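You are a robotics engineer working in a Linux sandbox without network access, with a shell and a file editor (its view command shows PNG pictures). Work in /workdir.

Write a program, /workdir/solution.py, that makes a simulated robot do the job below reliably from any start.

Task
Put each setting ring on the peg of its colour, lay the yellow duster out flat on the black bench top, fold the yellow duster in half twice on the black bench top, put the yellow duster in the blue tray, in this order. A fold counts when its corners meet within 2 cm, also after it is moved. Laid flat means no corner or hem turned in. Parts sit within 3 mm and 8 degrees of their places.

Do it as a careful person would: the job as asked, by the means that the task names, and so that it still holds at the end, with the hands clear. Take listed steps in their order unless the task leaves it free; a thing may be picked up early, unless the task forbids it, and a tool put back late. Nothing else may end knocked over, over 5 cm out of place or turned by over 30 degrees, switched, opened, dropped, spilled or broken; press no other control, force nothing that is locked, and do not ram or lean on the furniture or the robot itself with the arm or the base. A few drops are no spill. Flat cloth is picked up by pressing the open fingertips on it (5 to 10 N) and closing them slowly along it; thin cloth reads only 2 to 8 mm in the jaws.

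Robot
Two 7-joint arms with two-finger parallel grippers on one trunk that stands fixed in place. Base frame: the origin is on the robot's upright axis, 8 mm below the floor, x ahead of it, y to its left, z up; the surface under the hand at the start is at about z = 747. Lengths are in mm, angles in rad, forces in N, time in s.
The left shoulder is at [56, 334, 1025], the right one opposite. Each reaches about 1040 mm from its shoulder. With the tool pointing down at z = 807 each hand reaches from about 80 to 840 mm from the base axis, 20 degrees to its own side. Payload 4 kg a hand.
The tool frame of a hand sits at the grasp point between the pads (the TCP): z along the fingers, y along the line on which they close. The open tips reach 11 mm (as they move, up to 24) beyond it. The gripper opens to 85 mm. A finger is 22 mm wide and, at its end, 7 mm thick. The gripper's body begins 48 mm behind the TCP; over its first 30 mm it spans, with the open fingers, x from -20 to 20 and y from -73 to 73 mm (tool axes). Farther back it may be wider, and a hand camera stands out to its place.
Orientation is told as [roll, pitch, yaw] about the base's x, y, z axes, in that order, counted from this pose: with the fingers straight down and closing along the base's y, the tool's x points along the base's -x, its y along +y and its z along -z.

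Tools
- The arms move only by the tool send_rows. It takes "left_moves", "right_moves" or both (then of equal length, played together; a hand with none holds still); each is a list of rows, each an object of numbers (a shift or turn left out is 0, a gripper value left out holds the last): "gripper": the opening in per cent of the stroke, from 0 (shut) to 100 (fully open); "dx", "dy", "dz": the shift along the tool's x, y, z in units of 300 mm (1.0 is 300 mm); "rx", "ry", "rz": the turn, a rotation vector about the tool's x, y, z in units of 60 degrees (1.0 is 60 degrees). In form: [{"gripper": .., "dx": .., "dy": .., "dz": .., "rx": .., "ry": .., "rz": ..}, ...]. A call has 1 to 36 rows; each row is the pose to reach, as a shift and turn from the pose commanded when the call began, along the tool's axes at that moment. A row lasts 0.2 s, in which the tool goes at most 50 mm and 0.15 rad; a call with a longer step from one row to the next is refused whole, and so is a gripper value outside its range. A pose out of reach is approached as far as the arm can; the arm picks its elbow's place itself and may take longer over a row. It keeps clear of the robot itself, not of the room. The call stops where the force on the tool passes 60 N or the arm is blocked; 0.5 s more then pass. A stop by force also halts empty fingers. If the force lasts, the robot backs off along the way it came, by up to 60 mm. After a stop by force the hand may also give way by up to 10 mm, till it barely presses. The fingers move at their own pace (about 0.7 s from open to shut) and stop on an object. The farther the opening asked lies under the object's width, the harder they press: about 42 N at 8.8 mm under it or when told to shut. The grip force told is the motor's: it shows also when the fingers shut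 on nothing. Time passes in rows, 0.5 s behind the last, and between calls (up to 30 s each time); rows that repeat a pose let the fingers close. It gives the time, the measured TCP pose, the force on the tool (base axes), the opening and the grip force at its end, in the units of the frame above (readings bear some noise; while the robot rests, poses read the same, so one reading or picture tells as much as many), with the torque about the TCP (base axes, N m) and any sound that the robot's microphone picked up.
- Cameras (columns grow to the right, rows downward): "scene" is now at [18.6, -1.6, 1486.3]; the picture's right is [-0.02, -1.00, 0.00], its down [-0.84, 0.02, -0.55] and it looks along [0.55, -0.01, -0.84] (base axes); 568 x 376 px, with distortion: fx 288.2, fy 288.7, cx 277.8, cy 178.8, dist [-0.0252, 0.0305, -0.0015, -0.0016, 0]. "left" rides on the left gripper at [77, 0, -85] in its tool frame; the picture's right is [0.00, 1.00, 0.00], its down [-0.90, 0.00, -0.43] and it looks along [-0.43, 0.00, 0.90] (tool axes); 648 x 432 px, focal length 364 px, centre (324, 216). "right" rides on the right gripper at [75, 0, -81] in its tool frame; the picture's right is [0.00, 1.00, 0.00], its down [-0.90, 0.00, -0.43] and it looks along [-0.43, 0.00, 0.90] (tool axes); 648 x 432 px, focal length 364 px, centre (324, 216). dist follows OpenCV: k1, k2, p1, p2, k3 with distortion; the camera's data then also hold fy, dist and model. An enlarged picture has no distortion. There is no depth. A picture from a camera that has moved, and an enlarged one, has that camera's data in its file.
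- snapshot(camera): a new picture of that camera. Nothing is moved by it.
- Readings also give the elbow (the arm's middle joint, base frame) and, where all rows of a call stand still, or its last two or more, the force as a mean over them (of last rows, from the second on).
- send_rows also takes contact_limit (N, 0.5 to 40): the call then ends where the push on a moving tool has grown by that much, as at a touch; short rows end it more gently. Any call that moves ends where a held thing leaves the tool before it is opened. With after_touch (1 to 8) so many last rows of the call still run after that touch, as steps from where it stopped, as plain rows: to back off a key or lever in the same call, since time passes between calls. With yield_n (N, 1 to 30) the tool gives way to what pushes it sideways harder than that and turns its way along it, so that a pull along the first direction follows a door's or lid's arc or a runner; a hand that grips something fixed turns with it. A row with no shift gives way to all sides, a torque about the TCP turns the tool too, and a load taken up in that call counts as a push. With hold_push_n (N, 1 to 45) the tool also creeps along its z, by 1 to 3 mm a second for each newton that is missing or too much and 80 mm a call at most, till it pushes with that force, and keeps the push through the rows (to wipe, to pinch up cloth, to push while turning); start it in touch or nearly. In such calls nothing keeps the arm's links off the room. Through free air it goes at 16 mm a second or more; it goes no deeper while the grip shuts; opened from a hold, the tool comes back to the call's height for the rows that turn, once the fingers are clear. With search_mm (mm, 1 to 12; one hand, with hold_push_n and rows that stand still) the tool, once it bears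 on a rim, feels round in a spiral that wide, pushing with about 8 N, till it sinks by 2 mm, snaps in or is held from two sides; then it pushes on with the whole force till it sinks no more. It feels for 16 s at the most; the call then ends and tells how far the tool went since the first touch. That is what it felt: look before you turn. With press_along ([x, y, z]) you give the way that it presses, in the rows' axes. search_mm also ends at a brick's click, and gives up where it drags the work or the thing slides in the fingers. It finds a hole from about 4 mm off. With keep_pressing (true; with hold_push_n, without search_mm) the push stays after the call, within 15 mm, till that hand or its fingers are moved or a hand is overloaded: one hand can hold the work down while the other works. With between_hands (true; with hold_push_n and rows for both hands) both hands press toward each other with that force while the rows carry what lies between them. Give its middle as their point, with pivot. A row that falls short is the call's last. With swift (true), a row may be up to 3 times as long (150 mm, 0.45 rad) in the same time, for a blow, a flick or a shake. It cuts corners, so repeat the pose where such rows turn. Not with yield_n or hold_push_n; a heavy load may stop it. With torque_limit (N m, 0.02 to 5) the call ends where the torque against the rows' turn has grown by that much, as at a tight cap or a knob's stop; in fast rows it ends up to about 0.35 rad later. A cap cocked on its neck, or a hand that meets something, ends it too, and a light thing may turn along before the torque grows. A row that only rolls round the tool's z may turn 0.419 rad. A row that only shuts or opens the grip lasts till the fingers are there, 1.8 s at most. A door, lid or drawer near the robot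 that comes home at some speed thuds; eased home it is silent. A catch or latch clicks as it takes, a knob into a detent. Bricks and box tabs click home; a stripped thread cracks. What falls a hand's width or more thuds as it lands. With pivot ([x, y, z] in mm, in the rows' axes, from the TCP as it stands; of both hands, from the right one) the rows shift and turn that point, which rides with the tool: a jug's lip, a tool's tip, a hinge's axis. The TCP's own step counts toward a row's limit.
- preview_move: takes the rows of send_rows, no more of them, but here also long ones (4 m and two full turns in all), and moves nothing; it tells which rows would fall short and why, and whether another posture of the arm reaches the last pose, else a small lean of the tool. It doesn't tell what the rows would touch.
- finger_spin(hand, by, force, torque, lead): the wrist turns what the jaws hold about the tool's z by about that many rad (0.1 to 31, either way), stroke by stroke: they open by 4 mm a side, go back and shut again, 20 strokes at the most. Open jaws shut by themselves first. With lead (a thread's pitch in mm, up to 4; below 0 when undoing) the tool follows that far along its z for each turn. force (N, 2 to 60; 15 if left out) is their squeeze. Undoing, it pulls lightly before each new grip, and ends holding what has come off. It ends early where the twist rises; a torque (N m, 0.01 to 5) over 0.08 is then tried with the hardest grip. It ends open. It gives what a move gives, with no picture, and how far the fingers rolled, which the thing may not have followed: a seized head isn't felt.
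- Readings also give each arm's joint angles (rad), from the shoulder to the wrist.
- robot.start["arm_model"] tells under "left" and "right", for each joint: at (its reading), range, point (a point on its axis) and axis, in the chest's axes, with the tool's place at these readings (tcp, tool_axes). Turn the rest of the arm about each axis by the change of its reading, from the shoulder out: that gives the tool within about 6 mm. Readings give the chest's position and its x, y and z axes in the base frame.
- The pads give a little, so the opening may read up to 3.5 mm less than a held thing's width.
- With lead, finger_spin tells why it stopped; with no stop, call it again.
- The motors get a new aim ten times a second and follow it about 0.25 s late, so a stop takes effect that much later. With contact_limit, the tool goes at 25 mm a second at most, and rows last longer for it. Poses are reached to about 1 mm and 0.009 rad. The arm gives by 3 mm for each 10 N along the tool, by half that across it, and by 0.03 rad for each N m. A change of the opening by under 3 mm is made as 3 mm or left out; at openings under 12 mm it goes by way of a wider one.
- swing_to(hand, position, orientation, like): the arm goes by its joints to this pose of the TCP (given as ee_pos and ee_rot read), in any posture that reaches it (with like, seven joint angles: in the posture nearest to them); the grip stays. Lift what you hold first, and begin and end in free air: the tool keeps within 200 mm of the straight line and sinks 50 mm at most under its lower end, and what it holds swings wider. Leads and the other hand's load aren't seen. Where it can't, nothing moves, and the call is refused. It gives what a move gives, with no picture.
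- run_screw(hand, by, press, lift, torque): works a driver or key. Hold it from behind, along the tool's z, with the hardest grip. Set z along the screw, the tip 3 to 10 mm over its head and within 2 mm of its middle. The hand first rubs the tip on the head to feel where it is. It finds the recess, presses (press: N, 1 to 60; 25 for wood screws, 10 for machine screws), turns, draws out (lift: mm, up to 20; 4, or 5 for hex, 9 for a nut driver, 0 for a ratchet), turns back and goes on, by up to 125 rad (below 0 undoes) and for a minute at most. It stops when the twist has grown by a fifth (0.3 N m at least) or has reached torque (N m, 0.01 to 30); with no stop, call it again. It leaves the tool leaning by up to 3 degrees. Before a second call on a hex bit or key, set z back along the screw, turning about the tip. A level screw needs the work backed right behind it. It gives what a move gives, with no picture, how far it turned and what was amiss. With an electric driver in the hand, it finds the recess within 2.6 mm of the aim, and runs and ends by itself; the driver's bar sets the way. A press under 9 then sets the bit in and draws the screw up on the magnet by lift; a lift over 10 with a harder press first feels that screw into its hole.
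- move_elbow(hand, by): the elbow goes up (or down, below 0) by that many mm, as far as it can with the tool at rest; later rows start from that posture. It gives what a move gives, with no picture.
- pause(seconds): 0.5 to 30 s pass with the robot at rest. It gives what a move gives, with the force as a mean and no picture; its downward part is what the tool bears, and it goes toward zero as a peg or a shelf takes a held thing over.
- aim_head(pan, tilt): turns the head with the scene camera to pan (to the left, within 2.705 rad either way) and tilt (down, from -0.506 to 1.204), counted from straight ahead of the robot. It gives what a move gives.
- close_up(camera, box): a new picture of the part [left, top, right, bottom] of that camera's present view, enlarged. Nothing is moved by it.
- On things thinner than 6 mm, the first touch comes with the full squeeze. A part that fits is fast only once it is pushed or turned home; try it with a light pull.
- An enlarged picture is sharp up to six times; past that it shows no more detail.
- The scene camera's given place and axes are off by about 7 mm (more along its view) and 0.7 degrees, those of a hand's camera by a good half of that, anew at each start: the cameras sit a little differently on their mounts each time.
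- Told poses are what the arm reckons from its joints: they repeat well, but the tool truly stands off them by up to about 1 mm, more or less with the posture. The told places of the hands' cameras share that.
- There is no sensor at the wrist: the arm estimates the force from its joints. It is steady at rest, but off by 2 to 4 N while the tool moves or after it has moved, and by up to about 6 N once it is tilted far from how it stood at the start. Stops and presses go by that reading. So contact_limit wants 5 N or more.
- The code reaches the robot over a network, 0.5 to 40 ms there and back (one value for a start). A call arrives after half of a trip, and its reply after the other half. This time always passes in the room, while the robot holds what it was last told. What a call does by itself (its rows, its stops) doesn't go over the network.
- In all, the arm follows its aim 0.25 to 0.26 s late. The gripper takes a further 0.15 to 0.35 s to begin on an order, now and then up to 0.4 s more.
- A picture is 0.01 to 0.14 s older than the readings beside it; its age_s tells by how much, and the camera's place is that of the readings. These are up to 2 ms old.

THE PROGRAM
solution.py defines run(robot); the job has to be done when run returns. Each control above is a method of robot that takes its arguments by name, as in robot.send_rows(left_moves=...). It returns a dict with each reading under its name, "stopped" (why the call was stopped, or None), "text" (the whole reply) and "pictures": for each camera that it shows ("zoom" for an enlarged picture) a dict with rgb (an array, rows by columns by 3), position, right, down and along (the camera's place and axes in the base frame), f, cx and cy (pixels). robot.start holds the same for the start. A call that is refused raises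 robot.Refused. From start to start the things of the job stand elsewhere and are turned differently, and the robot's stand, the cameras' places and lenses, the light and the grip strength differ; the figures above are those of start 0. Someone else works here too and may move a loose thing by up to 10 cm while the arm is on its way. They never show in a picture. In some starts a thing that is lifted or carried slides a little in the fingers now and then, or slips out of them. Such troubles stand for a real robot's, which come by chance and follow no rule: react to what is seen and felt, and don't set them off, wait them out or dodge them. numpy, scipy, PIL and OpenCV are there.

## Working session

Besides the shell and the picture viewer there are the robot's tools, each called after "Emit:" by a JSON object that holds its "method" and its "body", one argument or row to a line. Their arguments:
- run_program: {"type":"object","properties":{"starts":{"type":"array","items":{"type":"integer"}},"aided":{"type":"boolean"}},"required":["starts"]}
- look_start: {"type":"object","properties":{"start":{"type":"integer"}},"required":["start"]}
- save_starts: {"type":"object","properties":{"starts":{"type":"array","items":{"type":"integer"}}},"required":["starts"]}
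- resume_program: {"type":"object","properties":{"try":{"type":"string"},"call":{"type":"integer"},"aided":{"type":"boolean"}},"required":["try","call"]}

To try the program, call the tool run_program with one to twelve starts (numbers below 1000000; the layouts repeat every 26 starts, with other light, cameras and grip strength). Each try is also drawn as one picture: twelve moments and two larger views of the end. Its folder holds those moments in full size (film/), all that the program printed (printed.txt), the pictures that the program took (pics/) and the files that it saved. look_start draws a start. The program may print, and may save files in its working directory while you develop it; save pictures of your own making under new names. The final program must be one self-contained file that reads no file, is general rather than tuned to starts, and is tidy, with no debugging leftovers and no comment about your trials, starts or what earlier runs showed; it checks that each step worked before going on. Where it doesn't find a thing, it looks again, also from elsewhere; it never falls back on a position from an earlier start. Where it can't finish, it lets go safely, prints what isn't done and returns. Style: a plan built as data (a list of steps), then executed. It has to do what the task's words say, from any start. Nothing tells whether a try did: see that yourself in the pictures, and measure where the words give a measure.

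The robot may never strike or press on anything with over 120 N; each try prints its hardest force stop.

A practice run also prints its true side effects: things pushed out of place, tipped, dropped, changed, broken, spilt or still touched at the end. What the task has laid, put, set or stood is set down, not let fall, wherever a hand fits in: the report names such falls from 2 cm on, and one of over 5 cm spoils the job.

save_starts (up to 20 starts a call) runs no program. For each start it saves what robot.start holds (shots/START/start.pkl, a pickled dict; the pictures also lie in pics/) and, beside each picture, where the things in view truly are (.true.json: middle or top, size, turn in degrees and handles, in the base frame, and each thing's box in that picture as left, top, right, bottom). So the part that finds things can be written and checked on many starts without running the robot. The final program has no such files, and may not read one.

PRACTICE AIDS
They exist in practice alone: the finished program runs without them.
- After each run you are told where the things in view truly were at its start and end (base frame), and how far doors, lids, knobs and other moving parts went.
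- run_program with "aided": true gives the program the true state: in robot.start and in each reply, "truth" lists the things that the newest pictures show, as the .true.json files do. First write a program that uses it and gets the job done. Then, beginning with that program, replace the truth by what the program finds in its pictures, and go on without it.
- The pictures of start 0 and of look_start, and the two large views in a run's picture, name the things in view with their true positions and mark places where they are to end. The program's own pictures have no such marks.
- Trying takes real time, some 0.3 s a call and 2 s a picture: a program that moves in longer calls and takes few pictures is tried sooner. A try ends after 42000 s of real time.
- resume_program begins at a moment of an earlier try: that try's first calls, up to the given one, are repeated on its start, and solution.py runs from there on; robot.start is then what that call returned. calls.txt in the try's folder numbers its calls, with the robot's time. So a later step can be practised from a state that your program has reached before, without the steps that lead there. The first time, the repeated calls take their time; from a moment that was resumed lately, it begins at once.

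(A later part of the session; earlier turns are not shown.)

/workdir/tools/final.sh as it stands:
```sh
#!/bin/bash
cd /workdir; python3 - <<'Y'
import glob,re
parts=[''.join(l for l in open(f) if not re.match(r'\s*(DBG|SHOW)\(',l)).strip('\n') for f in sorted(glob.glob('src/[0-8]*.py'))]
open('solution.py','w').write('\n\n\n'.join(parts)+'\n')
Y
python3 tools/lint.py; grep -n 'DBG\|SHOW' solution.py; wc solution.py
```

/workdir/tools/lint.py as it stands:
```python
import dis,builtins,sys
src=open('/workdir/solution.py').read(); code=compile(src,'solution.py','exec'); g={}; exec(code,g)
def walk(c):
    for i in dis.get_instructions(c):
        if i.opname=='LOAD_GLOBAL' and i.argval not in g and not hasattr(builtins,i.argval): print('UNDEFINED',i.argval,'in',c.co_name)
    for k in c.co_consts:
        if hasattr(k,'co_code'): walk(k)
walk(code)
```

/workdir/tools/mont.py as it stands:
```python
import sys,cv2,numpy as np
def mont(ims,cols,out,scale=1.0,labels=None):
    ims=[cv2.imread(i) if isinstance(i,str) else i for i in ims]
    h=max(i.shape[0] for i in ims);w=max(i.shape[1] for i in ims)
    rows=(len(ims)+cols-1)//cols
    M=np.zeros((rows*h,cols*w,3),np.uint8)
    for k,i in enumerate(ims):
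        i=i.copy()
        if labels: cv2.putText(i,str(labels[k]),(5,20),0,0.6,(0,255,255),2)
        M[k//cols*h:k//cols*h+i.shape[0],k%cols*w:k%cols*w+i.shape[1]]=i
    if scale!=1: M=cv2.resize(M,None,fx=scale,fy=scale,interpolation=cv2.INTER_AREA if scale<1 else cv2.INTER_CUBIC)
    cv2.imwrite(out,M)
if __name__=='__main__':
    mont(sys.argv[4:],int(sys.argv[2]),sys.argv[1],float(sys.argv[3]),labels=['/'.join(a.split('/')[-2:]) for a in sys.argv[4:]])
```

Emit:
{"method": "run_program", "body": {
  "starts": [355,433,459,381,276,302,260,263],
  "aided": true
}}

```text
start 355: the program crashed; ended at 385 s after 199 calls; force stops 0; side effects: none; picture: runs/178_start355/film.png
truly, at the start (base frame, mm): wooden peg stand middle [603.0, 454.0, 768.0], turned -84.0 degrees; white-banded setting ring middle [399.0, 544.0, 756.0], turned -117.0 degrees; blue-banded setting ring middle [479.0, 416.0, 756.0], turned -31.0 degrees; green-banded setting ring middle [423.0, 379.0, 756.0], turned 156.0 degrees; red-banded setting ring middle [781.0, 431.0, 756.0], turned -116.0 degrees; yellow duster middle [764.0, 73.0, 768.0], its own corners [[668.0, 103.0, 754.0], [676.0, -31.0, 750.0], [863.0, 75.0, 750.0], [766.0, 199.0, 750.0]], 28% lying open; black bench top top [621.0, 100.0, 749.0], turned -87.0 degrees; tray top [578.0, -297.0, 753.0], turned -57.0 degrees; orange rubber stop middle [470.0, 817.0, 758.0], turned -87.0 degrees; brass thumb nut middle [535.0, 821.0, 757.0], turned -87.0 degrees; brass thumb nut middle [600.0, 825.0, 757.0], turned -87.0 degrees; black clamp bar middle [561.0, 888.0, 754.0], turned -88.0 degrees
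truly, at the end (base frame, mm): wooden peg stand middle [603.0, 454.0, 768.0], turned -84.0 degrees; white-banded setting ring middle [399.0, 544.0, 756.0], turned -117.0 degrees; blue-banded setting ring middle [479.0, 416.0, 756.0], turned -31.0 degrees; green-banded setting ring middle [423.0, 379.0, 756.0], turned 156.0 degrees; red-banded setting ring middle [781.0, 431.0, 756.0], turned -116.0 degrees; yellow duster middle [581.0, -300.0, 760.0], its own corners [[469.0, -254.0, 754.0], [472.0, -258.0, 757.0], [467.0, -253.0, 761.0], [486.0, -248.0, 762.0]], 24% lying open; black bench top top [621.0, 100.0, 749.0], turned -87.0 degrees; tray top [578.0, -297.0, 753.0], turned -57.0 degrees; blue tray middle [578.0, -297.0, 762.0], turned -57.0 degrees
All steps are done.
before [6, 11, 8, 9, 7, 12] [418.6  10.3]
after [5, 8, 19, 19, 7, 17] True True
practice build

start 433: the program crashed; ended at 375 s after 192 calls; force stops 0; side effects: none; picture: runs/178_start433/film.png
truly, at the start (base frame, mm): wooden peg stand middle [603.0, 454.0, 752.0], turned -84.0 degrees; white-banded setting ring middle [399.0, 544.0, 740.0], turned -117.0 degrees; blue-banded setting ring middle [479.0, 416.0, 740.0], turned -31.0 degrees; green-banded setting ring middle [423.0, 379.0, 740.0], turned 156.0 degrees; red-banded setting ring middle [781.0, 431.0, 740.0], turned -116.0 degrees; yellow duster middle [764.0, 73.0, 752.0], its own corners [[668.0, 103.0, 738.0], [676.0, -31.0, 734.0], [863.0, 75.0, 734.0], [766.0, 199.0, 734.0]], 28% lying open; black bench top top [621.0, 100.0, 733.0], turned -87.0 degrees; tray top [578.0, -297.0, 737.0], turned -57.0 degrees
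truly, at the end (base frame, mm): wooden peg stand middle [603.0, 454.0, 752.0], turned -84.0 degrees; white-banded setting ring middle [399.0, 544.0, 740.0], turned -117.0 degrees; blue-banded setting ring middle [479.0, 416.0, 740.0], turned -31.0 degrees; green-banded setting ring middle [423.0, 379.0, 740.0], turned 156.0 degrees; red-banded setting ring middle [781.0, 431.0, 740.0], turned -116.0 degrees; yellow duster middle [575.0, -291.0, 746.0], its own corners [[470.0, -225.0, 738.0], [471.0, -226.0, 740.0], [475.0, -246.0, 746.0], [480.0, -246.0, 747.0]], 22% lying open; black bench top top [621.0, 100.0, 733.0], turned -87.0 degrees; tray top [578.0, -297.0, 737.0], turned -57.0 degrees; blue tray middle [578.0, -297.0, 746.0], turned -57.0 degrees
# 44 Could not lay the duster out flat this time: the fingers did not catch the cloth
All steps are done.
before [3, 21, 4, 27, 24, 24] [404.3  22.1]
after [2, 21, 5, 24, 23, 23] True False
practice build

start 459: the program crashed; ended at 423 s after 216 calls; force stops 0; side effects: none; picture: runs/178_start459/film.png
truly, at the start (base frame, mm): wooden peg stand middle [603.0, 454.0, 765.0], turned -84.0 degrees; white-banded setting ring middle [399.0, 544.0, 753.0], turned -117.0 degrees; blue-banded setting ring middle [479.0, 416.0, 753.0], turned -31.0 degrees; green-banded setting ring middle [423.0, 379.0, 753.0], turned 156.0 degrees; red-banded setting ring middle [781.0, 431.0, 753.0], turned -116.0 degrees; yellow duster middle [764.0, 73.0, 766.0], its own corners [[668.0, 103.0, 751.0], [676.0, -31.0, 747.0], [863.0, 75.0, 747.0], [766.0, 199.0, 747.0]], 28% lying open; black bench top top [621.0, 100.0, 746.0], turned -87.0 degrees; tray top [578.0, -297.0, 750.0], turned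 -57.0 degrees; brass thumb nut middle [600.0, 825.0, 754.0], turned -87.0 degrees; blue tray middle [578.0, -297.0, 759.0], turned -57.0 degrees
truly, at the end (base frame, mm): wooden peg stand middle [603.0, 454.0, 765.0], turned -84.0 degrees; white-banded setting ring middle [399.0, 544.0, 753.0], turned -117.0 degrees; blue-banded setting ring middle [479.0, 416.0, 753.0], turned -31.0 degrees; green-banded setting ring middle [423.0, 379.0, 753.0], turned 156.0 degrees; red-banded setting ring middle [781.0, 431.0, 753.0], turned -116.0 degrees; yellow duster middle [413.0, 12.0, 751.0], its own corners [[324.0, 94.0, 757.0], [330.0, 92.0, 747.0], [327.0, 94.0, 749.0], [324.0, 91.0, 755.0]], 25% lying open; black bench top top [621.0, 100.0, 746.0], turned -87.0 degrees; tray top [578.0, -297.0, 750.0], turned -57.0 degrees; blue tray middle [578.0, -297.0, 759.0], turned -57.0 degrees
dev guard

start 381: the program crashed; ended at 377 s after 190 calls; force stops 0; side effects: none; picture: runs/178_start381/film.png
truly, at the start (base frame, mm): wooden peg stand middle [603.0, 454.0, 753.0], turned -84.0 degrees; white-banded setting ring middle [399.0, 544.0, 741.0], turned -117.0 degrees; blue-banded setting ring middle [479.0, 416.0, 741.0], turned -31.0 degrees; green-banded setting ring middle [423.0, 379.0, 741.0], turned 156.0 degrees; red-banded setting ring middle [781.0, 431.0, 741.0], turned -116.0 degrees; yellow duster middle [764.0, 73.0, 753.0], its own corners [[668.0, 103.0, 739.0], [676.0, -31.0, 735.0], [863.0, 75.0, 735.0], [766.0, 199.0, 735.0]], 28% lying open; black bench top top [621.0, 100.0, 734.0], turned -87.0 degrees; tray top [578.0, -297.0, 738.0], turned -57.0 degrees; orange rubber stop middle [470.0, 817.0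, 742.0], turned -87.0 degrees
truly, at the end (base frame, mm): wooden peg stand middle [603.0, 454.0, 753.0], turned -84.0 degrees; white-banded setting ring middle [399.0, 544.0, 741.0], turned -117.0 degrees; blue-banded setting ring middle [479.0, 416.0, 741.0], turned -31.0 degrees; green-banded setting ring middle [423.0, 379.0, 741.0], turned 156.0 degrees; red-banded setting ring middle [781.0, 431.0, 741.0], turned -116.0 degrees; yellow duster middle [593.0, -308.0, 743.0], its own corners [[497.0, -245.0, 740.0], [480.0, -283.0, 749.0], [474.0, -274.0, 744.0], [478.0, -270.0, 739.0]], 26% lying open; black bench top top [621.0, 100.0, 734.0], turned -87.0 degrees; tray top [578.0, -297.0, 738.0], turned -57.0 degrees; blue tray middle [578.0, -297.0, 746.0], turned -57.0 degrees
All steps are done.
before [49, 11, 7, 41, 44, 12] [396.8  -3. ]
after [42, 11, 7, 31, 37, 16] True True
practice build

start 276: the program crashed; ended at 479 s after 216 calls; force stops 0; side effects: none; picture: runs/178_start276/film.png
truly, at the start (base frame, mm): wooden peg stand middle [712.0, 391.0, 756.0], turned 94.0 degrees; white-banded setting ring middle [550.0, 397.0, 744.0], turned 92.0 degrees; blue-banded setting ring middle [463.0, 253.0, 744.0], turned 161.0 degrees; green-banded setting ring middle [616.0, 162.0, 744.0], turned -133.0 degrees; red-banded setting ring middle [352.0, 325.0, 744.0], turned -49.0 degrees; yellow duster middle [825.0, 29.0, 756.0], its own corners [[750.0, 85.0, 738.0], [702.0, -43.0, 738.0], [921.0, 15.0, 738.0], [911.0, 149.0, 738.0]], 29% lying open; black bench top top [673.0, 50.0, 737.0], turned -87.0 degrees; tray top [602.0, -308.0, 741.0], turned -69.0 degrees; blue tray middle [602.0, -308.0, 750.0],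 turned -69.0 degrees
truly, at the end (base frame, mm): wooden peg stand middle [712.0, 391.0, 756.0], turned 94.0 degrees; white-banded setting ring middle [550.0, 397.0, 744.0], turned 92.0 degrees; blue-banded setting ring middle [463.0, 253.0, 744.0], turned 161.0 degrees; red-banded setting ring middle [352.0, 325.0, 744.0], turned -49.0 degrees; yellow duster middle [531.0, 39.0, 739.0], its own corners [[393.0, -166.0, 747.0], [327.0, 175.0, 738.0], [669.0, 247.0, 738.0], [739.0, -97.0, 738.0]], 99% lying open; black bench top top [673.0, 50.0, 737.0], turned -87.0 degrees; tray top [602.0, -308.0, 741.0], turned -69.0 degrees; blue tray middle [602.0, -308.0, 750.0], turned -69.0 degrees
dev guard

start 302: the program crashed; ended at 471 s after 216 calls; force stops 0; side effects: none; picture: runs/178_start302/film.png
truly, at the start (base frame, mm): wooden peg stand middle [712.0, 391.0, 760.0], turned 94.0 degrees; white-banded setting ring middle [550.0, 397.0, 748.0], turned 92.0 degrees; blue-banded setting ring middle [463.0, 253.0, 748.0], turned 161.0 degrees; green-banded setting ring middle [616.0, 162.0, 748.0], turned -133.0 degrees; red-banded setting ring middle [352.0, 325.0, 748.0], turned -49.0 degrees; yellow duster middle [825.0, 29.0, 760.0], its own corners [[750.0, 85.0, 742.0], [702.0, -43.0, 742.0], [921.0, 15.0, 742.0], [911.0, 149.0, 742.0]], 29% lying open; black bench top top [673.0, 50.0, 741.0], turned -87.0 degrees; tray top [602.0, -308.0, 745.0], turned -69.0 degrees; blue tray middle [602.0, -308.0, 754.0], turned -69.0 degrees
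truly, at the end (base frame, mm): wooden peg stand middle [712.0, 391.0, 760.0], turned 94.0 degrees; white-banded setting ring middle [550.0, 397.0, 748.0], turned 92.0 degrees; blue-banded setting ring middle [463.0, 253.0, 748.0], turned 161.0 degrees; green-banded setting ring middle [616.0, 162.0, 748.0], turned -133.0 degrees; red-banded setting ring middle [352.0, 325.0, 748.0], turned -49.0 degrees; yellow duster middle [433.0, 43.0, 743.0], its own corners [[255.0, 213.0, 750.0], [273.0, -142.0, 745.0], [541.0, -129.0, 747.0], [523.0, 225.0, 744.0]], 87% lying open; black bench top top [673.0, 50.0, 741.0], turned -87.0 degrees; tray top [602.0, -308.0, 745.0], turned -69.0 degrees; blue tray middle [602.0, -308.0, 754.0], turned -69.0 degrees
dev guard

start 260: the program crashed; ended at 476 s after 216 calls; force stops 0; side effects: gc cloth is still touched; picture: runs/178_start260/film.png
truly, at the start (base frame, mm): wooden peg stand middle [696.0, 267.0, 755.0], turned 75.0 degrees; white-banded setting ring middle [662.0, 455.0, 743.0], turned 118.0 degrees; blue-banded setting ring middle [471.0, 411.0, 743.0], turned -167.0 degrees; green-banded setting ring middle [348.0, 120.0, 743.0], turned -132.0 degrees; red-banded setting ring middle [406.0, 462.0, 743.0], turned -8.0 degrees; yellow duster middle [745.0, -38.0, 759.0], its own corners [[665.0, 9.0, 737.0], [665.0, -128.0, 737.0], [812.0, -10.0, 763.0], [707.0, 97.0, 737.0]], 23% lying open; black bench top top [636.0, -14.0, 736.0], turned -86.0 degrees; tray top [559.0, -272.0, 740.0], turned -99.0 degrees; blue tray middle [559.0, -272.0, 749.0], turned -99.0 degrees; brass thumb nut middle [545.0, 706.0, 744.0], turned -86.0 degrees; brass thumb nut middle [610.0, 711.0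, 744.0], turned -86.0 degrees; orange rubber stop middle [480.0, 702.0, 745.0], turned -86.0 degrees; black clamp bar middle [571.0, 773.0, 741.0], turned -87.0 degrees; grooved saddle middle [567.0, 833.0, 748.0], turned -84.0 degrees
truly, at the end (base frame, mm): wooden peg stand middle [696.0, 267.0, 755.0], turned 75.0 degrees; blue-banded setting ring middle [471.0, 411.0, 743.0], turned -167.0 degrees; red-banded setting ring middle [406.0, 462.0, 743.0], turned -8.0 degrees; yellow duster middle [424.0, 65.0, 739.0], its own corners [[248.0, 234.0, 738.0], [505.0, 242.0, 740.0], [534.0, -107.0, 748.0], [266.0, -120.0, 737.0]], 87% lying open; black bench top top [636.0, -14.0, 736.0], turned -86.0 degrees; blue tray middle [559.0, -272.0, 749.0], turned -99.0 degrees
dev guard

start 263: the program crashed; ended at 369 s after 193 calls; force stops 0; side effects: none; picture: runs/178_start263/film.png
truly, at the start (base frame, mm): wooden peg stand middle [649.0, 282.0, 766.0], turned 119.0 degrees; white-banded setting ring middle [493.0, 508.0, 754.0], turned 89.0 degrees; blue-banded setting ring middle [476.0, 345.0, 754.0], turned 65.0 degrees; green-banded setting ring middle [618.0, 473.0, 754.0], turned 40.0 degrees; red-banded setting ring middle [414.0, 344.0, 754.0], turned 134.0 degrees; yellow duster middle [741.0, -23.0, 769.0], its own corners [[682.0, 19.0, 748.0], [662.0, -120.0, 748.0], [776.0, 4.0, 808.0], [758.0, 110.0, 748.0]], 20% lying open; black bench top top [639.0, 21.0, 747.0], turned -92.0 degrees; tray top [576.0, -284.0, 751.0], turned -91.0 degrees; blue tray middle [576.0, -284.0, 760.0], turned -91.0 degrees; orange rubber stop middle [553.0, 749.0, 756.0], turned -92.0 degrees; brass thumb nut middle [618.0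, 747.0, 755.0], turned -92.0 degrees
truly, at the end (base frame, mm): wooden peg stand middle [649.0, 282.0, 766.0], turned 119.0 degrees; white-banded setting ring middle [493.0, 508.0, 754.0], turned 89.0 degrees; blue-banded setting ring middle [476.0, 345.0, 754.0], turned 65.0 degrees; green-banded setting ring middle [618.0, 473.0, 754.0], turned 40.0 degrees; red-banded setting ring middle [414.0, 344.0, 754.0], turned 134.0 degrees; yellow duster middle [563.0, -300.0, 756.0], its own corners [[492.0, -211.0, 756.0], [488.0, -213.0, 756.0], [469.0, -215.0, 757.0], [482.0, -209.0, 752.0]], 27% lying open; black bench top top [639.0, 21.0, 747.0], turned -92.0 degrees; tray top [576.0, -284.0, 751.0], turned -91.0 degrees; blue tray middle [576.0, -284.0, 760.0], turned -91.0 degrees
# 45 Could not lay the duster out flat this time: the fingers did not catch the cloth
All steps are done.
before [7, 16, 18, 6, 21, 3] [422.6  48.1]
after [4, 19, 15, 10, 23, 8] True True
practice build
```

```bash
cd /workdir; tools/final.sh; awk 'length>110' solution.py; cmp solution.py tmp/final_c.py; diff tmp/final_b.py solution.py; rm -rf tmp/src_178; cp -r src tmp/src_178; for d in runs/176_start* runs/159_start*; do echo $d $(tail -1 $d/calls.txt | cut -d' ' -f1-2) $(stat -c %y $d/calls.txt | cut -c12-16); done
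```

```text
 2009 11277 94062 solution.py
1885c1885,1886
<     slide = rim - min(60, (rim - carry.start) @ ahead - 10) * ahead - carry.start
---
>     before, beside = [ahead, left_of(ahead)] @ (rim - carry.start)
>     slide = rim - np.clip(before - 10, min(36, before + 0.4 * abs(beside) - 10), 60) * ahead - carry.start
1889,1892c1890,1896
<     return [[Station(carry.start + 0.1 * slide, 10, carry.way, 0),
<              Station(carry.start + 0.5 * slide, 10, way + swerve, 0)],
<             [Station(carry.start + slide, 12, way + swerve / 2, 0),
<              Station(rim - 25 * ahead, 48, way + swerve / 3, 0)],
---
> 
>     def sliding(share, facing):
>         nearby = carry.start + np.clip(share + np.linspace(-0.2, 0.2, 9), 0, 1)[:, None] * slide
>         return Station(carry.start + share * slide, 11 if gap([tray], nearby) > 18 else 48, facing, 0)
> 
>     return [[sliding(0.1, carry.way), sliding(0.5, way + swerve)],
>             [sliding(1, way + swerve / 2), Station(rim - 25 * ahead, 48, way + swerve / 3, 0)],
1903a1908,1914
> def clear_of_wall(carry, at):
>     """The same station, with the hand leant back as far as the wall makes it necessary."""
>     while at.lean > -0.65 and min(map(carry.arms.wall_room, carry.poses(at)[0].values())) < 12:
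>         at = at._replace(lean=at.lean - 0.1)
>     return at
> 
> 
1907c1918,1919
<     stretches = (way_within_tray if gap([tray], carry.start) < 0 else way_into_tray)(carry, shape)
---
>     way = way_within_tray if gap([tray], carry.start) < 0 else way_into_tray
>     stretches = [[clear_of_wall(carry, at) for at in stations] for stations in way(carry, shape)]
runs/176_start16 1025 2162.5 00:00
runs/176_start17 2599 5737.6 00:00
runs/176_start18 473 939.4 00:00
runs/176_start19 881 1816.6 00:00
runs/176_start20 238 416.3 00:00
runs/176_start21 290 505.4 00:00
runs/176_start22 286 497.6 00:00
runs/176_start23 253 476.4 00:00
runs/176_start24 247 415.1 00:00
runs/176_start25 1412 3033.6 00:00
runs/159_start182 347 681.0 00:00
runs/159_start183 753 1690.0 00:00
runs/159_start184 221 385.5 00:00
runs/159_start185 317 567.7 00:00
runs/159_start186 349 695.8 00:00
runs/159_start187 249 459.6 00:00
runs/159_start188 303 602.1 00:00
runs/159_start189 664 1431.8 00:00
runs/159_start190 240 422.8 00:00
runs/159_start194 237 433.7 00:00
runs/159_start195 604 1349.0 00:00
runs/159_start197 631 1021.7 00:00
```

Emit:
{"method": "run_program", "body": {
  "starts": [43,47,237],
  "aided": false
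}}

```text
start 43: the program ran to its end; ended at 935 s after 563 calls; force stops 0; side effects: none; picture: runs/179_start43/film.png
truly, at the start (base frame, mm): wooden peg stand middle [603.0, 454.0, 753.0], turned -84.0 degrees; white-banded setting ring middle [399.0, 544.0, 741.0], turned -117.0 degrees; blue-banded setting ring middle [479.0, 416.0, 741.0], turned -31.0 degrees; green-banded setting ring middle [423.0, 379.0, 741.0], turned 156.0 degrees; red-banded setting ring middle [781.0, 431.0, 741.0], turned -116.0 degrees; yellow duster middle [764.0, 73.0, 753.0], its own corners [[668.0, 103.0, 739.0], [676.0, -31.0, 735.0], [863.0, 75.0, 735.0], [766.0, 199.0, 735.0]], 28% lying open; black bench top top [621.0, 100.0, 734.0], turned -87.0 degrees; tray top [578.0, -297.0, 738.0], turned -57.0 degrees; orange rubber stop middle [470.0, 817.0, 743.0], turned -87.0 degrees; brass thumb nut middle [535.0, 821.0, 742.0], turned -87.0 degrees; brass thumb nut middle [600.0, 825.0, 742.0], turned -87.0 degrees; black clamp bar middle [561.0, 888.0, 739.0], turned -88.0 degrees
truly, at the end (base frame, mm): 
Could not put the white ring on its peg this time: stopped in row 8 (left hand): the held thing left the tool; the commanded pose is now the measured one
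Could not put the green ring on its peg this time: the green ring is no longer where it was seen
Could not put the green ring on its peg this time: no loose green ring was found
Could not put the green ring on its peg this time: stopped in row 20 (left hand): the arm was blocked (hand on the other arm); the commanded pose is now the measured one
Could not put the green ring on its peg this time: the left hand fell short of its pose
Could not put the green ring on its peg this time: no loose green ring was found
Could not put the green ring on its peg this time: no loose green ring was found
Could not put the green ring on its peg this time: no loose green ring was found
Not done: put the green ring on its peg; put the red ring on its peg; fit the head's camera to the hand's; lay the duster out flat; fold the duster in half; fold the duster in half again; put the duster in the tray; see that the rings are still on their pegs

start 47: the program ran to its end; ended at 674 s after 356 calls; force stops 0; side effects: none; picture: runs/179_start47/film.png
truly, at the start (base frame, mm): wooden peg stand middle [754.0, 88.0, 767.0], turned -171.0 degrees; white-banded setting ring middle [413.0, 89.0, 755.0], turned -162.0 degrees; blue-banded setting ring middle [554.0, 306.0, 755.0], turned -42.0 degrees; green-banded setting ring middle [480.0, 392.0, 755.0], turned 30.0 degrees; red-banded setting ring middle [695.0, 232.0, 755.0], turned 119.0 degrees; yellow duster middle [759.0, -171.0, 767.0], its own corners [[685.0, -107.0, 749.0], [652.0, -241.0, 749.0], [804.0, -199.0, 749.0], [775.0, -65.0, 754.0]], 26% lying open; black bench top top [683.0, -105.0, 748.0], turned -92.0 degrees; tray top [568.0, -379.0, 752.0], turned -60.0 degrees; blue tray middle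 [568.0, -379.0, 761.0], turned -60.0 degrees
truly, at the end (base frame, mm): wooden peg stand middle [754.0, 89.0, 767.0], turned -171.0 degrees; white-banded setting ring middle [838.0, 102.0, 773.0], turned -161.0 degrees; blue-banded setting ring middle [788.0, 95.0, 773.0], turned -57.0 degrees; green-banded setting ring middle [734.0, 86.0, 773.0], turned 1.0 degrees; red-banded setting ring middle [674.0, 76.0, 773.0], turned 105.0 degrees; yellow duster middle [560.0, -378.0, 757.0], its own corners [[566.0, -259.0, 755.0], [567.0, -257.0, 753.0], [571.0, -264.0, 760.0], [563.0, -260.0, 759.0]], 25% lying open; black bench top top [683.0, -105.0, 748.0], turned -92.0 degrees; tray top [568.0, -379.0, 752.0], turned -60.0 degrees; blue tray middle [568.0, -379.0, 761.0], turned -60.0 degrees; brass thumb nut middle [465.0, 676.0, 756.0], turned -92.0 degrees
All steps are done.

start 237: the simulator could not run this start; take another
```

View /workdir/runs/179_start43/film.png

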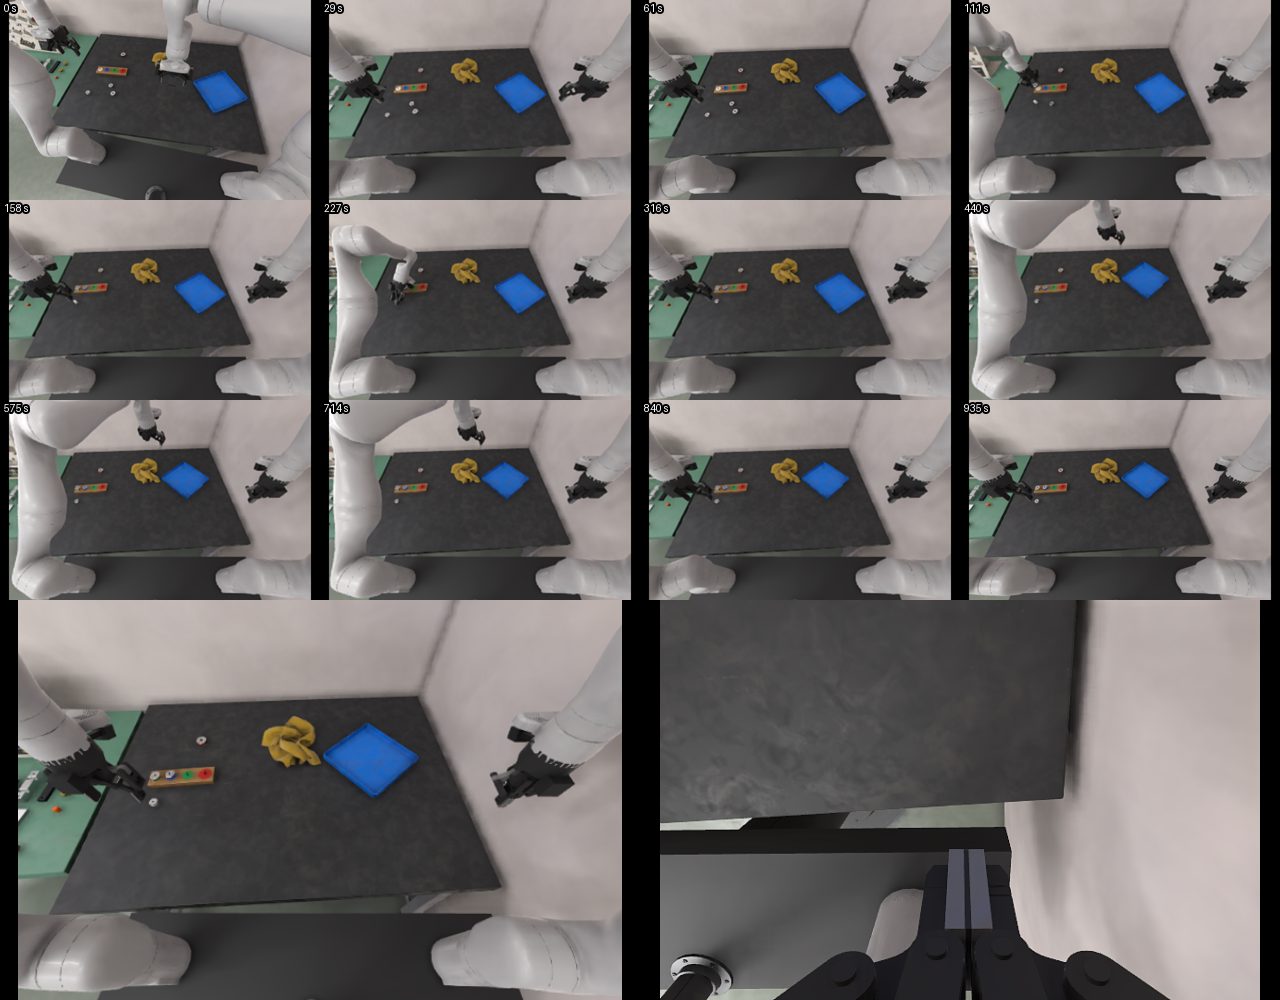

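```bash
cd /workdir; cat src/60_rings.py; ls runs/179_start43/pics/*.png | xargs -n1 basename | sort -n | head -70 | tr '\n' ' '
```

```text
# ---------------------------------------------------------------------------------------------
# The setting rings
# ---------------------------------------------------------------------------------------------

Hold = namedtuple("Hold", "lean take_yaw put_yaw")
CARRY_HEIGHT = STAND_HEIGHT + 10


def rings_in(bench, view, xy, half, scale):
    rings = loose_rings(Plan(view, xy, half, bench.z + RING_HEIGHT, scale))
    return [ring for ring in rings if gap([bench.outlines["stand"]], ring.xy) > 5]


def find_rings(bench, colours=COLOURS):
    """Looks over the bench till the loose rings of these colours are found."""
    missing = set(colours)
    for view, xy in bench.search():
        for ring in rings_in(bench, view, xy, 270, 1.6):
            if ring.colour in missing:
                bench.rings[ring.colour] = ring, view, view.pixels(ring.xy, bench.z + RING_HEIGHT)
                bench.outlines[ring.colour] = circle(ring.xy, ring.radius)
                bench.radii[ring.colour] = ring.radius
                missing.discard(ring.colour)
        if not missing:
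            return
    raise Setback(f"no loose {' or '.join(sorted(missing))} ring was found")


def ring_pose(xy, foot, yaw, lean):
    """The pose in which the pads are round a ring that stands at xy on the level `foot`."""
    return tip_pose(xy - 5 * np.sin(lean) * toward(yaw), foot + 1.5 + 11 * np.sin(lean), yaw,
                    lean * toward(yaw))


def choose_hold(hand, radius, take, put):
    """How to hold a ring so that the arm reaches, and the fingers have room, where it is taken and
    where it is put; each of these is a place, its level and the outlines in the way there."""
    def best_yaw(lean, xy, foot, obstacles):
        def merit(yaw):
            fingers = [xy + side * (radius + out) * left_of(toward(yaw))
                       for side in (-1, 1) for out in (12, 32)]
            p = ring_pose(xy, foot, yaw, lean)
            reach = min(ease(hand, p), ease(hand, shifted(p, dz=CLEAR_HEIGHT)))
            return (min(reach, 45) + 5 * min(reach, 10) + 3 * min(gap(obstacles, fingers), 25)
                    - 2 * abs(yaw - easy_yaw(hand, xy)))

        return max((merit(yaw), yaw) for yaw in easy_yaw(hand, xy) + np.linspace(-2.7, 2.7, 55))

    holds = []
    for lean in np.arange(0, 0.8, 0.1):
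        (taking, take_yaw), (putting, put_yaw) = best_yaw(lean, *take), best_yaw(lean, *put)
        holds.append((taking + putting - 25 * lean, Hold(lean, take_yaw, put_yaw)))
    return max(holds)[1]


def hover_over_ring(bench, colour):
    """Brings the open fingers over the ring, following it if it has been moved."""
    hand, top = bench.ring_hand, bench.z + RING_HEIGHT
    ring, first_view, pixel = bench.rings.pop(colour)
    del bench.outlines[colour]
    peg = (bench.pegs[colour].xy, bench.z + BLOCK_HEIGHT,
           [circle(p.xy, p.radius - 4) for c, p in bench.pegs.items() if c != colour])
    high = True
    for _ in range(8):
        if high:
            hold = choose_hold(hand, ring.radius, (ring.xy, bench.z, bench.others()), peg)
        over = ring_pose(ring.xy, bench.z + (95 if high else 30), hold.take_yaw, hold.lean)
        direct = dist(bench.arms.position(hand)[:2], over[:2]) < 20
        bench.go({hand: over}, 0 if direct else CLEAR_HEIGHT, opening=2 * ring.radius + 16)
        view = bench.eyes.whole(hand)
        near = rings_in(bench, view, ring.xy, 150, 2.5)
        rim = rim_near(Plan(view, ring.xy, 40, top, 4), ring.xy, ring.radius, 3.0)
        same = [r for r in near if r.colour == colour or dist(r.xy, ring.xy) < 15]
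        same = [r for r in same + [rim] * (rim.support > 0.6) if abs(r.radius - ring.radius) < 1]
        for other in near:
            if other.colour in bench.rings:
                bench.outlines[other.colour] = circle(other.xy, other.radius)
        if not same:
            raise Setback(f"the {colour} ring is no longer where it was seen")
        still, ring = dist(same[0].xy, ring.xy) < (15 if high else 5), same[0]
        if still and not high:
            if dist(first_view.ground(pixel, top), ring.xy) < 12 and first_view.error is bench.overview.error:
                bench.landmarks.append((first_view, pixel, ring.xy, top))
            bench.radii[colour] = ring.radius
            return ring, hold
        high = not still
    raise Setback(f"the {colour} ring does not stay in one place")


def route(bench, start, goal):
    """A corner by way of which a low load passes as little over other things as it can, and the
    height at which to carry it."""
    steps, shares = np.arange(-240, 241, 20), np.linspace(0, 1, 30)[:, None]
    corners = ((start + goal) / 2 + grid_of(steps, steps))[:, None]
    legs, room, cost = [end + shares * (corners - end) for end in (start, goal)], bench.room(), 0
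    for leg in legs:
        heap = np.array([gap([bench.outlines["duster"]], line[::3]) for line in leg])
        toll = np.clip(35 - room(leg), 0, None).mean(axis=1) / 4
        cost += np.linalg.norm(leg[:, -1] - leg[:, 0], axis=1) * (1 + toll) + 5 * np.clip(70 - heap, 0, 70)
    best = cost.argmin()
    low = gap([bench.outlines["duster"]], [leg[best, 5:] for leg in legs]) > 25
    return corners[best, 0], CARRY_HEIGHT if low else CLEAR_HEIGHT


def carry_ring(bench, goal):
    here = bench.arms.pose(bench.ring_hand)
    start, end = tip_of(here)[:2], tip_of(goal)[:2]
    corner, height = route(bench, start, end)
    between = here + (goal - here) * dist(start, corner) / (dist(start, corner) + dist(corner, end) + 1)
    way = [here, shifted(between, corner - tip_of(between)[:2]), goal]
    raised = [shifted(p, dz=max(0, bench.z + height - tip_of(p)[2])) for p in way]
    bench.arms.move(bench.ring_hand, *raised, goal, step=30)


def free_place(bench, near):
    """A bare place on the bench, close to the given one and in easy reach of the hand."""
    steps = np.arange(-250, 251, 10)
    places = near + grid_of(steps, steps)
    reach = np.linalg.norm(places - SHOULDER[bench.ring_hand], axis=1)
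    merit = (10 * np.minimum(bench.room()(places[None])[0], 70) - np.linalg.norm(places - near, axis=1)
             - 3 * np.abs(reach - np.clip(reach, 300, 620)))
    return places[merit.argmax()]


def set_ring_down(bench):
    """Stands the ring that the hand holds, if it still does, on a bare place of the bench."""
    arms, hand = bench.arms, bench.ring_hand
    if arms.holds(hand):
        here = arms.pose(hand)
        xy = free_place(bench, tip_of(here)[:2])
        over = within_reach(hand, xy, bench.z + CARRY_HEIGHT, here[3], here[4:])[1]
        carry_ring(bench, over)
        arms.move(hand, shifted(over, dz=-CARRY_HEIGHT), step=4, contact_limit=7)
        arms.grip([hand], arms.width(hand) + 20)
    bench.put_back = None


def line_up(bench, colour, ring, hold, offset):
    """Sees the held ring and its peg in one picture, and returns the pose that seats the ring.
    `offset` is where the ring's top was when it was gripped, in the tool's axes."""
    arms, hand, foot = bench.arms, bench.ring_hand, bench.z + BLOCK_HEIGHT
    peg = bench.pegs[colour]
    beside = peg.xy + 22 * toward(hold.put_yaw)
    carry_ring(bench, ring_pose(beside, bench.z + CARRY_HEIGHT, hold.put_yaw, hold.lean))
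    view = bench.eyes.whole(hand)
    top = arms.position(hand) + arms.axes(hand) @ offset
    held = rim_near(Plan(view, top, 40, top[2], 5), top[:2], ring.radius, 3.0)
    plan = Plan(view, peg.xy, 45, foot, 4)
    disc = peg_discs(plan).get(colour) or rim_near(plan, peg.xy, peg.radius, 3.0)
    DBG('held', held.xy - top[:2], held.radius - ring.radius, held.support, 'disc', disc.xy - peg.xy, disc.radius - peg.radius, disc.support)
    if held.support < 0.5 or dist(held.xy, top[:2]) > 1.2 or abs(held.radius - ring.radius) > 1.2:
        raise Setback(f"the {colour} ring has shifted in the fingers")
    if disc.support < 0.5 or dist(disc.xy, peg.xy) > 12:
        raise Setback("the peg stand is no longer where it was seen")
    bench.note_pegs({c: p._replace(xy=p.xy + disc.xy - peg.xy) for c, p in bench.pegs.items()})
    return shifted(arms.pose(hand), disc.xy - held.xy, foot + RING_HEIGHT - top[2])


def slide_on(bench, seated):
    """Lowers the held ring over the peg till it stands on the block."""
    arms, hand = bench.arms, bench.ring_hand
    above = shifted(seated, dz=CARRY_HEIGHT - BLOCK_HEIGHT)
    arms.move(hand, above, step=12)
    arms.settle({hand: above})
    arms.move(hand, shifted(seated, dz=0.5), step=2.5, contact_limit=7)
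    DBG('slide', arms.position(hand) - seated[:3])
    short = arms.position(hand)[2] - seated[2]
    if short > 2:
        search = {"search_mm": 4} if short > 14 else {}
        arms.call("send_rows", **{hand + "_moves": [{}] * 5}, hold_push_n=8, **search)
        DBG('search', arms.position(hand) - seated[:3])
    if arms.position(hand)[2] > seated[2] + 12:
        arms.move(hand, above)
        raise Setback("the ring did not go down the peg")


def is_shaded(bench, view, peg):
    """Whether the pale part round a peg is uneven, as a ring is and a bare white disc is not."""
    plan = Plan(view, peg.xy, 30, bench.z + BLOCK_HEIGHT, 4)
    pin = hull_of([*circle(peg.xy, 5), *circle(view.lifted(peg.xy, bench.z + STAND_HEIGHT, plan.z), 5)])
    disc = plan.inside(circle(peg.xy, peg.radius)) & ~plan.inside(pin)
    light = (plan.saturation < 0.2) & (plan.value > 0.5 * plan.value[disc].max())
    shades = plan.value[disc & plan.shaped(light, cv2.MORPH_ERODE, 4)]
    return len(shades) > 50 and np.percentile(shades, 10) < 0.9 * np.percentile(shades, 90)


def sits_on_peg(bench, view, colour):
    peg, radius = bench.pegs[colour], bench.radii[colour]
    plan = Plan(view, peg.xy, 40, bench.z + BLOCK_HEIGHT + RING_HEIGHT, 4)
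    least = 0.45 if colour == "white" and is_shaded(bench, view, peg) else 0.72
    rims = (rim_near(plan, xy, radius, 2.5) for xy in (peg.xy, *circle(peg.xy, 4)[::2]))
    return any(rim.support > least and dist(rim.xy, peg.xy) < 7 and abs(rim.radius - radius) < 1.2
               for rim in rims)


def look_at_peg(bench, colour):
    """Whether the ring is on its peg, as seen from up to three sides."""
    return any(sits_on_peg(bench, bench.look_down(bench.ring_hand, bench.pegs[colour].xy, 200, spin), colour)
               for spin in (0.0, 1.5, -1.5))


def feel_on_peg(bench, colour):
    """Whether the fingers, closed round the peg, meet a ring of the right size there."""
    arms, hand, radius = bench.arms, bench.ring_hand, bench.radii[colour]
    reached = reach_round(bench, bench.pegs[colour].xy, bench.z + BLOCK_HEIGHT, radius)
    if reached:
        arms.grip([hand], 2 * radius + 3, 2 * radius - 8, 2 * radius - 8)
    there = reached and abs(arms.width(hand) + 1.5 - 2 * radius) < 3
    arms.grip([hand], 2 * radius + 16)
    arms.rise([hand], 45, step=20)
    return there


def reach_round(bench, xy, foot, radius):
    """Lowers the open fingers round a place, to the level `foot`. Returns whether they got there."""
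    arms, hand = bench.arms, bench.ring_hand
    pegs = [circle(peg.xy, bench.radii[c] if c in bench.seated else 5) for c, peg in bench.pegs.items()]
    spot = (xy, foot, pegs if foot > bench.z else bench.others())
    hold = choose_hold(hand, radius, spot, spot)
    round_it = ring_pose(xy, foot + 1.5, hold.take_yaw, hold.lean)
    bench.go({hand: shifted(round_it, dz=45)}, opening=2 * radius + 16)
    stopped = arms.move(hand, round_it, step=4, contact_limit=6)
    short = arms.position(hand)[2] - round_it[2]
    if stopped:
        arms.rise([hand], 1.5)
    return short < 5


def strays_in(bench, plan, colour):
    """The middles and outlines of whatever is colourless or of the ring's colour, has about its
    size and is no known thing."""
    def covered(*levels):
        return plan.inside(hull_of([plan.view.lifted(xy, bench.z + height, plan.z)
                                    for outline, height in levels for xy in outline]))

    def peg_levels(c):
        peg = bench.pegs[c]
        ring = [(circle(peg.xy, bench.radii[c] + 3), BLOCK_HEIGHT + RING_HEIGHT)] * (c in bench.seated)
        return (circle(peg.xy, peg.radius + 2), BLOCK_HEIGHT), (circle(peg.xy, 8), STAND_HEIGHT), *ring

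    radius, block = bench.radii[colour], covered((bench.outlines["stand"], BLOCK_HEIGHT))
    odd = pale(plan) | (block & plan.seen & (plan.saturation < 0.17))
    if colour != "white":
        odd |= plan.coloured(colour) & ~covered(*peg_levels(colour))
    known = np.any([covered(*peg_levels(c)) for c in {"white", *bench.seated}], axis=0)
    known |= plan.behind_fingers() | (bench.room("stand")(plan.grid) < 12)
    unknown = plan.shaped(plan.shaped(odd & ~known, cv2.MORPH_OPEN, 2), cv2.MORPH_CLOSE, 8)
    for patch in plan.patches(plan.shaped(unknown, cv2.MORPH_OPEN, 7), 180):
        box = box_round(plan.grid[patch])
        if 1.4 * radius < np.linalg.norm(length_and_width(box)[0]) < 2 * radius + 14:
            votes = np.float32(plan.inside(hull_of(plan.grid[patch]))) * 2 - ~known
            fit = cv2.filter2D(votes, -1, np.float32(plan.disc(2 * radius)))
            yield plan.grid[fit >= fit.max() - 4 * radius * plan.scale ** 2].mean(axis=0), box


def tip_ring_over(bench, xy, axis, radius):
    """Takes a ring that stands on its rim, tilts it past its balance and lets it settle.
    Returns whether there was one."""
    def merit(poses):
        reach = min(ease(hand, shifted(p, dz=up)) for p in poses for up in (0, CLEAR_HEIGHT))
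        return min(reach, 40) - abs(poses[0][3] - easy_yaw(hand, xy))

    def leant(yaw, lean):
        tilt = lean * toward(axis)
        return tip_pose(xy - 10 * tilt, bench.z + 6, wound(hand, xy, yaw), tilt)

    arms, hand = bench.arms, bench.ring_hand
    take, put = max(([leant(yaw, lean) for lean in leans] for yaw in (axis, axis + np.pi)
                     for leans in ((-0.4, 0.4), (0, 0.7), (0, -0.7))), key=merit)
    bench.go({hand: shifted(take, dz=45)}, opening=2 * radius + 26)
    arms.move(hand, take, step=4, contact_limit=6)
    arms.grip([hand], 2 * radius + 3, 4, 4)
    if arms.width(hand) < RING_HEIGHT / 2:
        return False
    arms.move(hand, shifted(take, dz=14), shifted(put, dz=14))
    arms.move(hand, put, step=4, contact_limit=6)
    arms.grip([hand], 2 * radius + 16)
    arms.rise([hand], 45, step=20)
    return True


def rescue_ring(bench, colour, xy):
    """Stands a ring that lies on the stand, leans on it or lies on its side back on the bench.
    Returns whether there was one."""
    arms, hand, radius = bench.arms, bench.ring_hand, bench.radii[colour]
    arms.grip([hand], STROKE)
    sightings = []
    for spin in (1.5, -1.5, 0.0):
        plan = Plan(bench.look_down(hand, xy, 220, spin), xy, 50, bench.z + 24, 3)
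        sightings += [stray for stray in strays_in(bench, plan, colour) if dist(stray[0], xy) < 25][:1]
    if len(sightings) < 2:
        return False
    xy = np.median([middle for middle, _ in sightings], axis=0)
    (length, width), off_stand = length_and_width(sightings[-1][1]), gap([bench.outlines["stand"]], xy)
    DBG('stray', xy, np.linalg.norm([length, width], axis=1), off_stand, *[s[0] for s in sightings])
    if off_stand > radius + 15:
        upright = np.linalg.norm(width) < 0.8 * np.linalg.norm(length)
        return upright and tip_ring_over(bench, xy, heading(width), radius)
    reach_round(bench, xy, bench.z + BLOCK_HEIGHT * (off_stand < 3), radius)
    bench.put_back = partial(set_ring_down, bench)
    arms.grip([hand], 2 * radius + 3, 12, 12)
    caught = arms.squeezes(hand)
    arms.rise([hand], STAND_HEIGHT, step=10)
    set_ring_down(bench)
    return caught


def regain_ring(bench, colour):
    """Finds a ring that has been lost sight of: on its peg, or else ready to be taken again."""
    bench.seated.discard(colour)
    view = follow_stand(bench)
    stand = bench.outlines["stand"]
    on_stand = [xy for xy, _ in strays_in(bench, Plan(view, stand.mean(axis=0), 150, bench.z + 24, 2), colour)
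                if gap([stand], xy) < bench.radii[colour] and dist(xy, bench.pegs[colour].xy) > 8]
    rescued = any(rescue_ring(bench, colour, xy) for xy in on_stand)
    if not rescued and sits_on_peg(bench, view, colour) and feel_on_peg(bench, colour):
        return bench.seated.add(colour)
    with contextlib.suppress(Setback):
        return find_rings(bench, [colour])
    if look_at_peg(bench, colour) and feel_on_peg(bench, colour):
        return bench.seated.add(colour)
    for view, xy in bench.search(near=stand.mean(axis=0)):
        strays = strays_in(bench, Plan(view, xy, 200, bench.z + RING_HEIGHT, 1.6), colour)
        if any(rescue_ring(bench, colour, middle) for middle, _ in itertools.islice(strays, 3)):
            break
        bench.rest()
    return find_rings(bench, [colour])


def put_ring(bench, colour):
    if colour not in bench.rings:
        regain_ring(bench, colour)
    if colour in bench.seated:
        return
    arms, hand, top = bench.arms, bench.ring_hand, bench.z + RING_HEIGHT
    ring, hold = hover_over_ring(bench, colour)
    DBG(colour, ring, hold)
    round_it = ring_pose(ring.xy, bench.z, hold.take_yaw, hold.lean)
    arms.move(hand, shifted(round_it, dz=20), round_it, step=5, contact_limit=8)
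    if arms.position(hand)[2] > round_it[2] + 3:
        raise Setback(f"the fingers met something beside the {colour} ring")
    bench.put_back = partial(set_ring_down, bench)
    arms.grip([hand], 2 * ring.radius + 3, 2 * ring.radius - 10, 2 * ring.radius - 10)
    held = rim_near(Plan(bench.eyes.whole(hand), ring.xy, 40, top, 5), ring.xy, ring.radius, 3.0)
    DBG('width', arms.width(hand), held.xy - ring.xy, held.radius - ring.radius, held.support)
    if abs(arms.width(hand) + 1.5 - 2 * ring.radius) > 4 or held.support < 0.5:
        raise Setback(f"the {colour} ring is not in the fingers")
    offset = arms.axes(hand).T @ ([*held.xy, top] - arms.position(hand))
    slide_on(bench, line_up(bench, colour, held, hold, offset))
    arms.grip([hand], 2 * ring.radius + 10)
    bench.put_back = None
    arms.rise([hand], 45, step=20)
    if not sits_on_peg(bench, bench.eyes.whole(hand), colour):
        raise Setback(f"the {colour} ring is not seen on its peg")
    bench.seated.add(colour)


def check_rings(bench):
    """Makes sure that every ring is still on its peg, and puts back any that is not."""
    bench.rest()
    view = follow_stand(bench)
    for colour in COLOURS:
        if not (sits_on_peg(bench, view, colour) or look_at_peg(bench, colour)):
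            put_ring(bench, colour)
    bench.rest()
000_left.png 000_right.png 000_scene.png 006_scene.png 007_scene.png 020_zoom.png 021_zoom.png 023_left.png 026_left.png 028_left.png 031_left.png 033_left.png 036_scene.png 037_zoom.png 038_zoom.png 041_right.png 044_zoom.png 045_zoom.png 047_left.png 050_left.png 053_left.png 060_left.png 062_zoom.png 063_zoom.png 064_zoom.png 065_zoom.png 066_zoom.png 067_zoom.png 070_left.png 074_left.png 076_left.png 078_left.png 082_left.png 084_left.png 094_left.png 096_left.png 098_left.png 102_left.png 104_left.png 113_left.png 116_left.png 120_left.png 123_zoom.png 124_zoom.png 125_zoom.png 126_zoom.png 127_zoom.png 128_zoom.png 130_left.png 134_left.png 137_left.png 141_left.png 145_right.png 148_right.png 152_left.png 154_left.png 156_left.png 159_zoom.png 160_zoom.png 163_left.png 165_left.png 168_left.png 178_zoom.png 179_zoom.png 180_zoom.png 181_zoom.png 182_zoom.png 183_zoom.png 185_left.png 189_left.png 
```

```bash
cd /workdir; export PYTHONPATH=$PYTHONPATH:tools:.; P=runs/179_start43/pics; python3 tools/mont.py tmp/a.png 3 0.8 $P/{116_left,120_left,124_zoom,130_left,134_left,152_left,163_left,165_left,168_left}.png; sed -n '/^def pale/,/^def peg_discs/p' solution.py | head -90; grep -n 'def coloured' -A14 solution.py; grep -n '^HUES' -A4 solution.py; sed -n '/^class View/,/def ground/p' solution.py | head -30
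```

```text
def pale(plan, share=0.0):
    """What is colourless, clearly brighter than the bench about it, and has at least that share
    of the greatest brightness near it."""
    dim = cv2.GaussianBlur(plan.rgb.min(axis=2), (0, 0), 0.8)
    bench = ndimage.grey_opening(dim, size=int(48 * plan.scale))
    least = np.maximum(np.minimum(1.3 * bench + 8, bench + 50),
                       share * ndimage.maximum_filter(dim, size=int(24 * plan.scale)))
    return (dim > least) & (plan.saturation < 0.2) & plan.seen


def peg_discs(plan):
419:    def coloured(self, colour):
420-        vivid = (self.saturation > HUES[colour][2]) & (self.value > 22)
421-        return has_hue(self.hue, colour) & vivid & self.seen
422-
423-    def behind_fingers(self):
424-        aside, below = np.moveaxis(self.view.pixels(self.grid, self.z) - self.view.lens[:2, 2], -1, 0)
425-        return (below > 35) & (np.abs(aside) > 1.3 * self.view.opening - 5)
426-
427-    def disc(self, across):
428-        size = 2 * int(across * self.scale / 2) + 1
429-        return cv2.getStructuringElement(cv2.MORPH_ELLIPSE, (size, size))
430-
431-    def shaped(self, mask, operation, across):
432-        return cv2.morphologyEx(mask.astype(np.uint8), operation, self.disc(across)) > 0
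433-
51:HUES = {"red": (358, 16, 0.35), "green": (135, 40, 0.25), "blue": (218, 28, 0.3),
52-        "yellow": (52, 14, 0.33), "warm": (40, 28, 0.2)}
53-
54-
55-class Setback(Exception):
class View:
    """A white-balanced picture and where it was taken from. `error` is the camera's
    misplacement (a shift and a turn) in the axes `mount` of what carries it, `opening` that of the
    fingers which show in the picture."""

    def __init__(self, picture, mount, error, opening=np.inf):
        self.told_place = np.array(picture["position"], float)
        self.told_axes = np.column_stack([picture[k] for k in ("right", "down", "along")])
        self.mount, self.error, self.opening = mount, error, opening
        self.lens = np.array([[picture["f"], 0, picture["cx"] - 0.5],
                              [0, picture.get("fy", picture["f"]), picture["cy"] - 0.5],
                              [0, 0, 1]])
        rgb = np.ascontiguousarray(picture["rgb"])
        if "dist" in picture:
            rgb = cv2.undistort(rgb, self.lens, np.array(picture["dist"], float))
        cast = self.colour_cast(rgb)
        self.rgb = np.float32(np.minimum(rgb / cast, 255 / cast.max()))

    def colour_cast(self, rgb):
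        """The tint that the colourless bench top has in this picture."""
        rows, columns = np.mgrid[:rgb.shape[0]:3, :rgb.shape[1]:3]
        rays = np.dstack([columns, rows, np.ones_like(rows)]) @ np.linalg.inv(self.lens).T @ self.axes.T
        reach = (USUAL_BENCH_HEIGHT - self.place[2]) / np.minimum(rays[..., 2:], -0.01)
        on_bench = (np.abs(self.place[:2] + reach * rays[..., :2] - (660, -50)) < (340, 450)).all(axis=2)
        samples = cv2.blur(np.float32(rgb), (3, 3))[::3, ::3][on_bench]
        grey = samples[samples.min(axis=1) > 0.7 * samples.max(axis=1) + 3]
        return np.median(grey / grey.mean(axis=1, keepdims=True), axis=0) if len(grey) > 200 else np.ones(3)

    @property
    def place(self):
```

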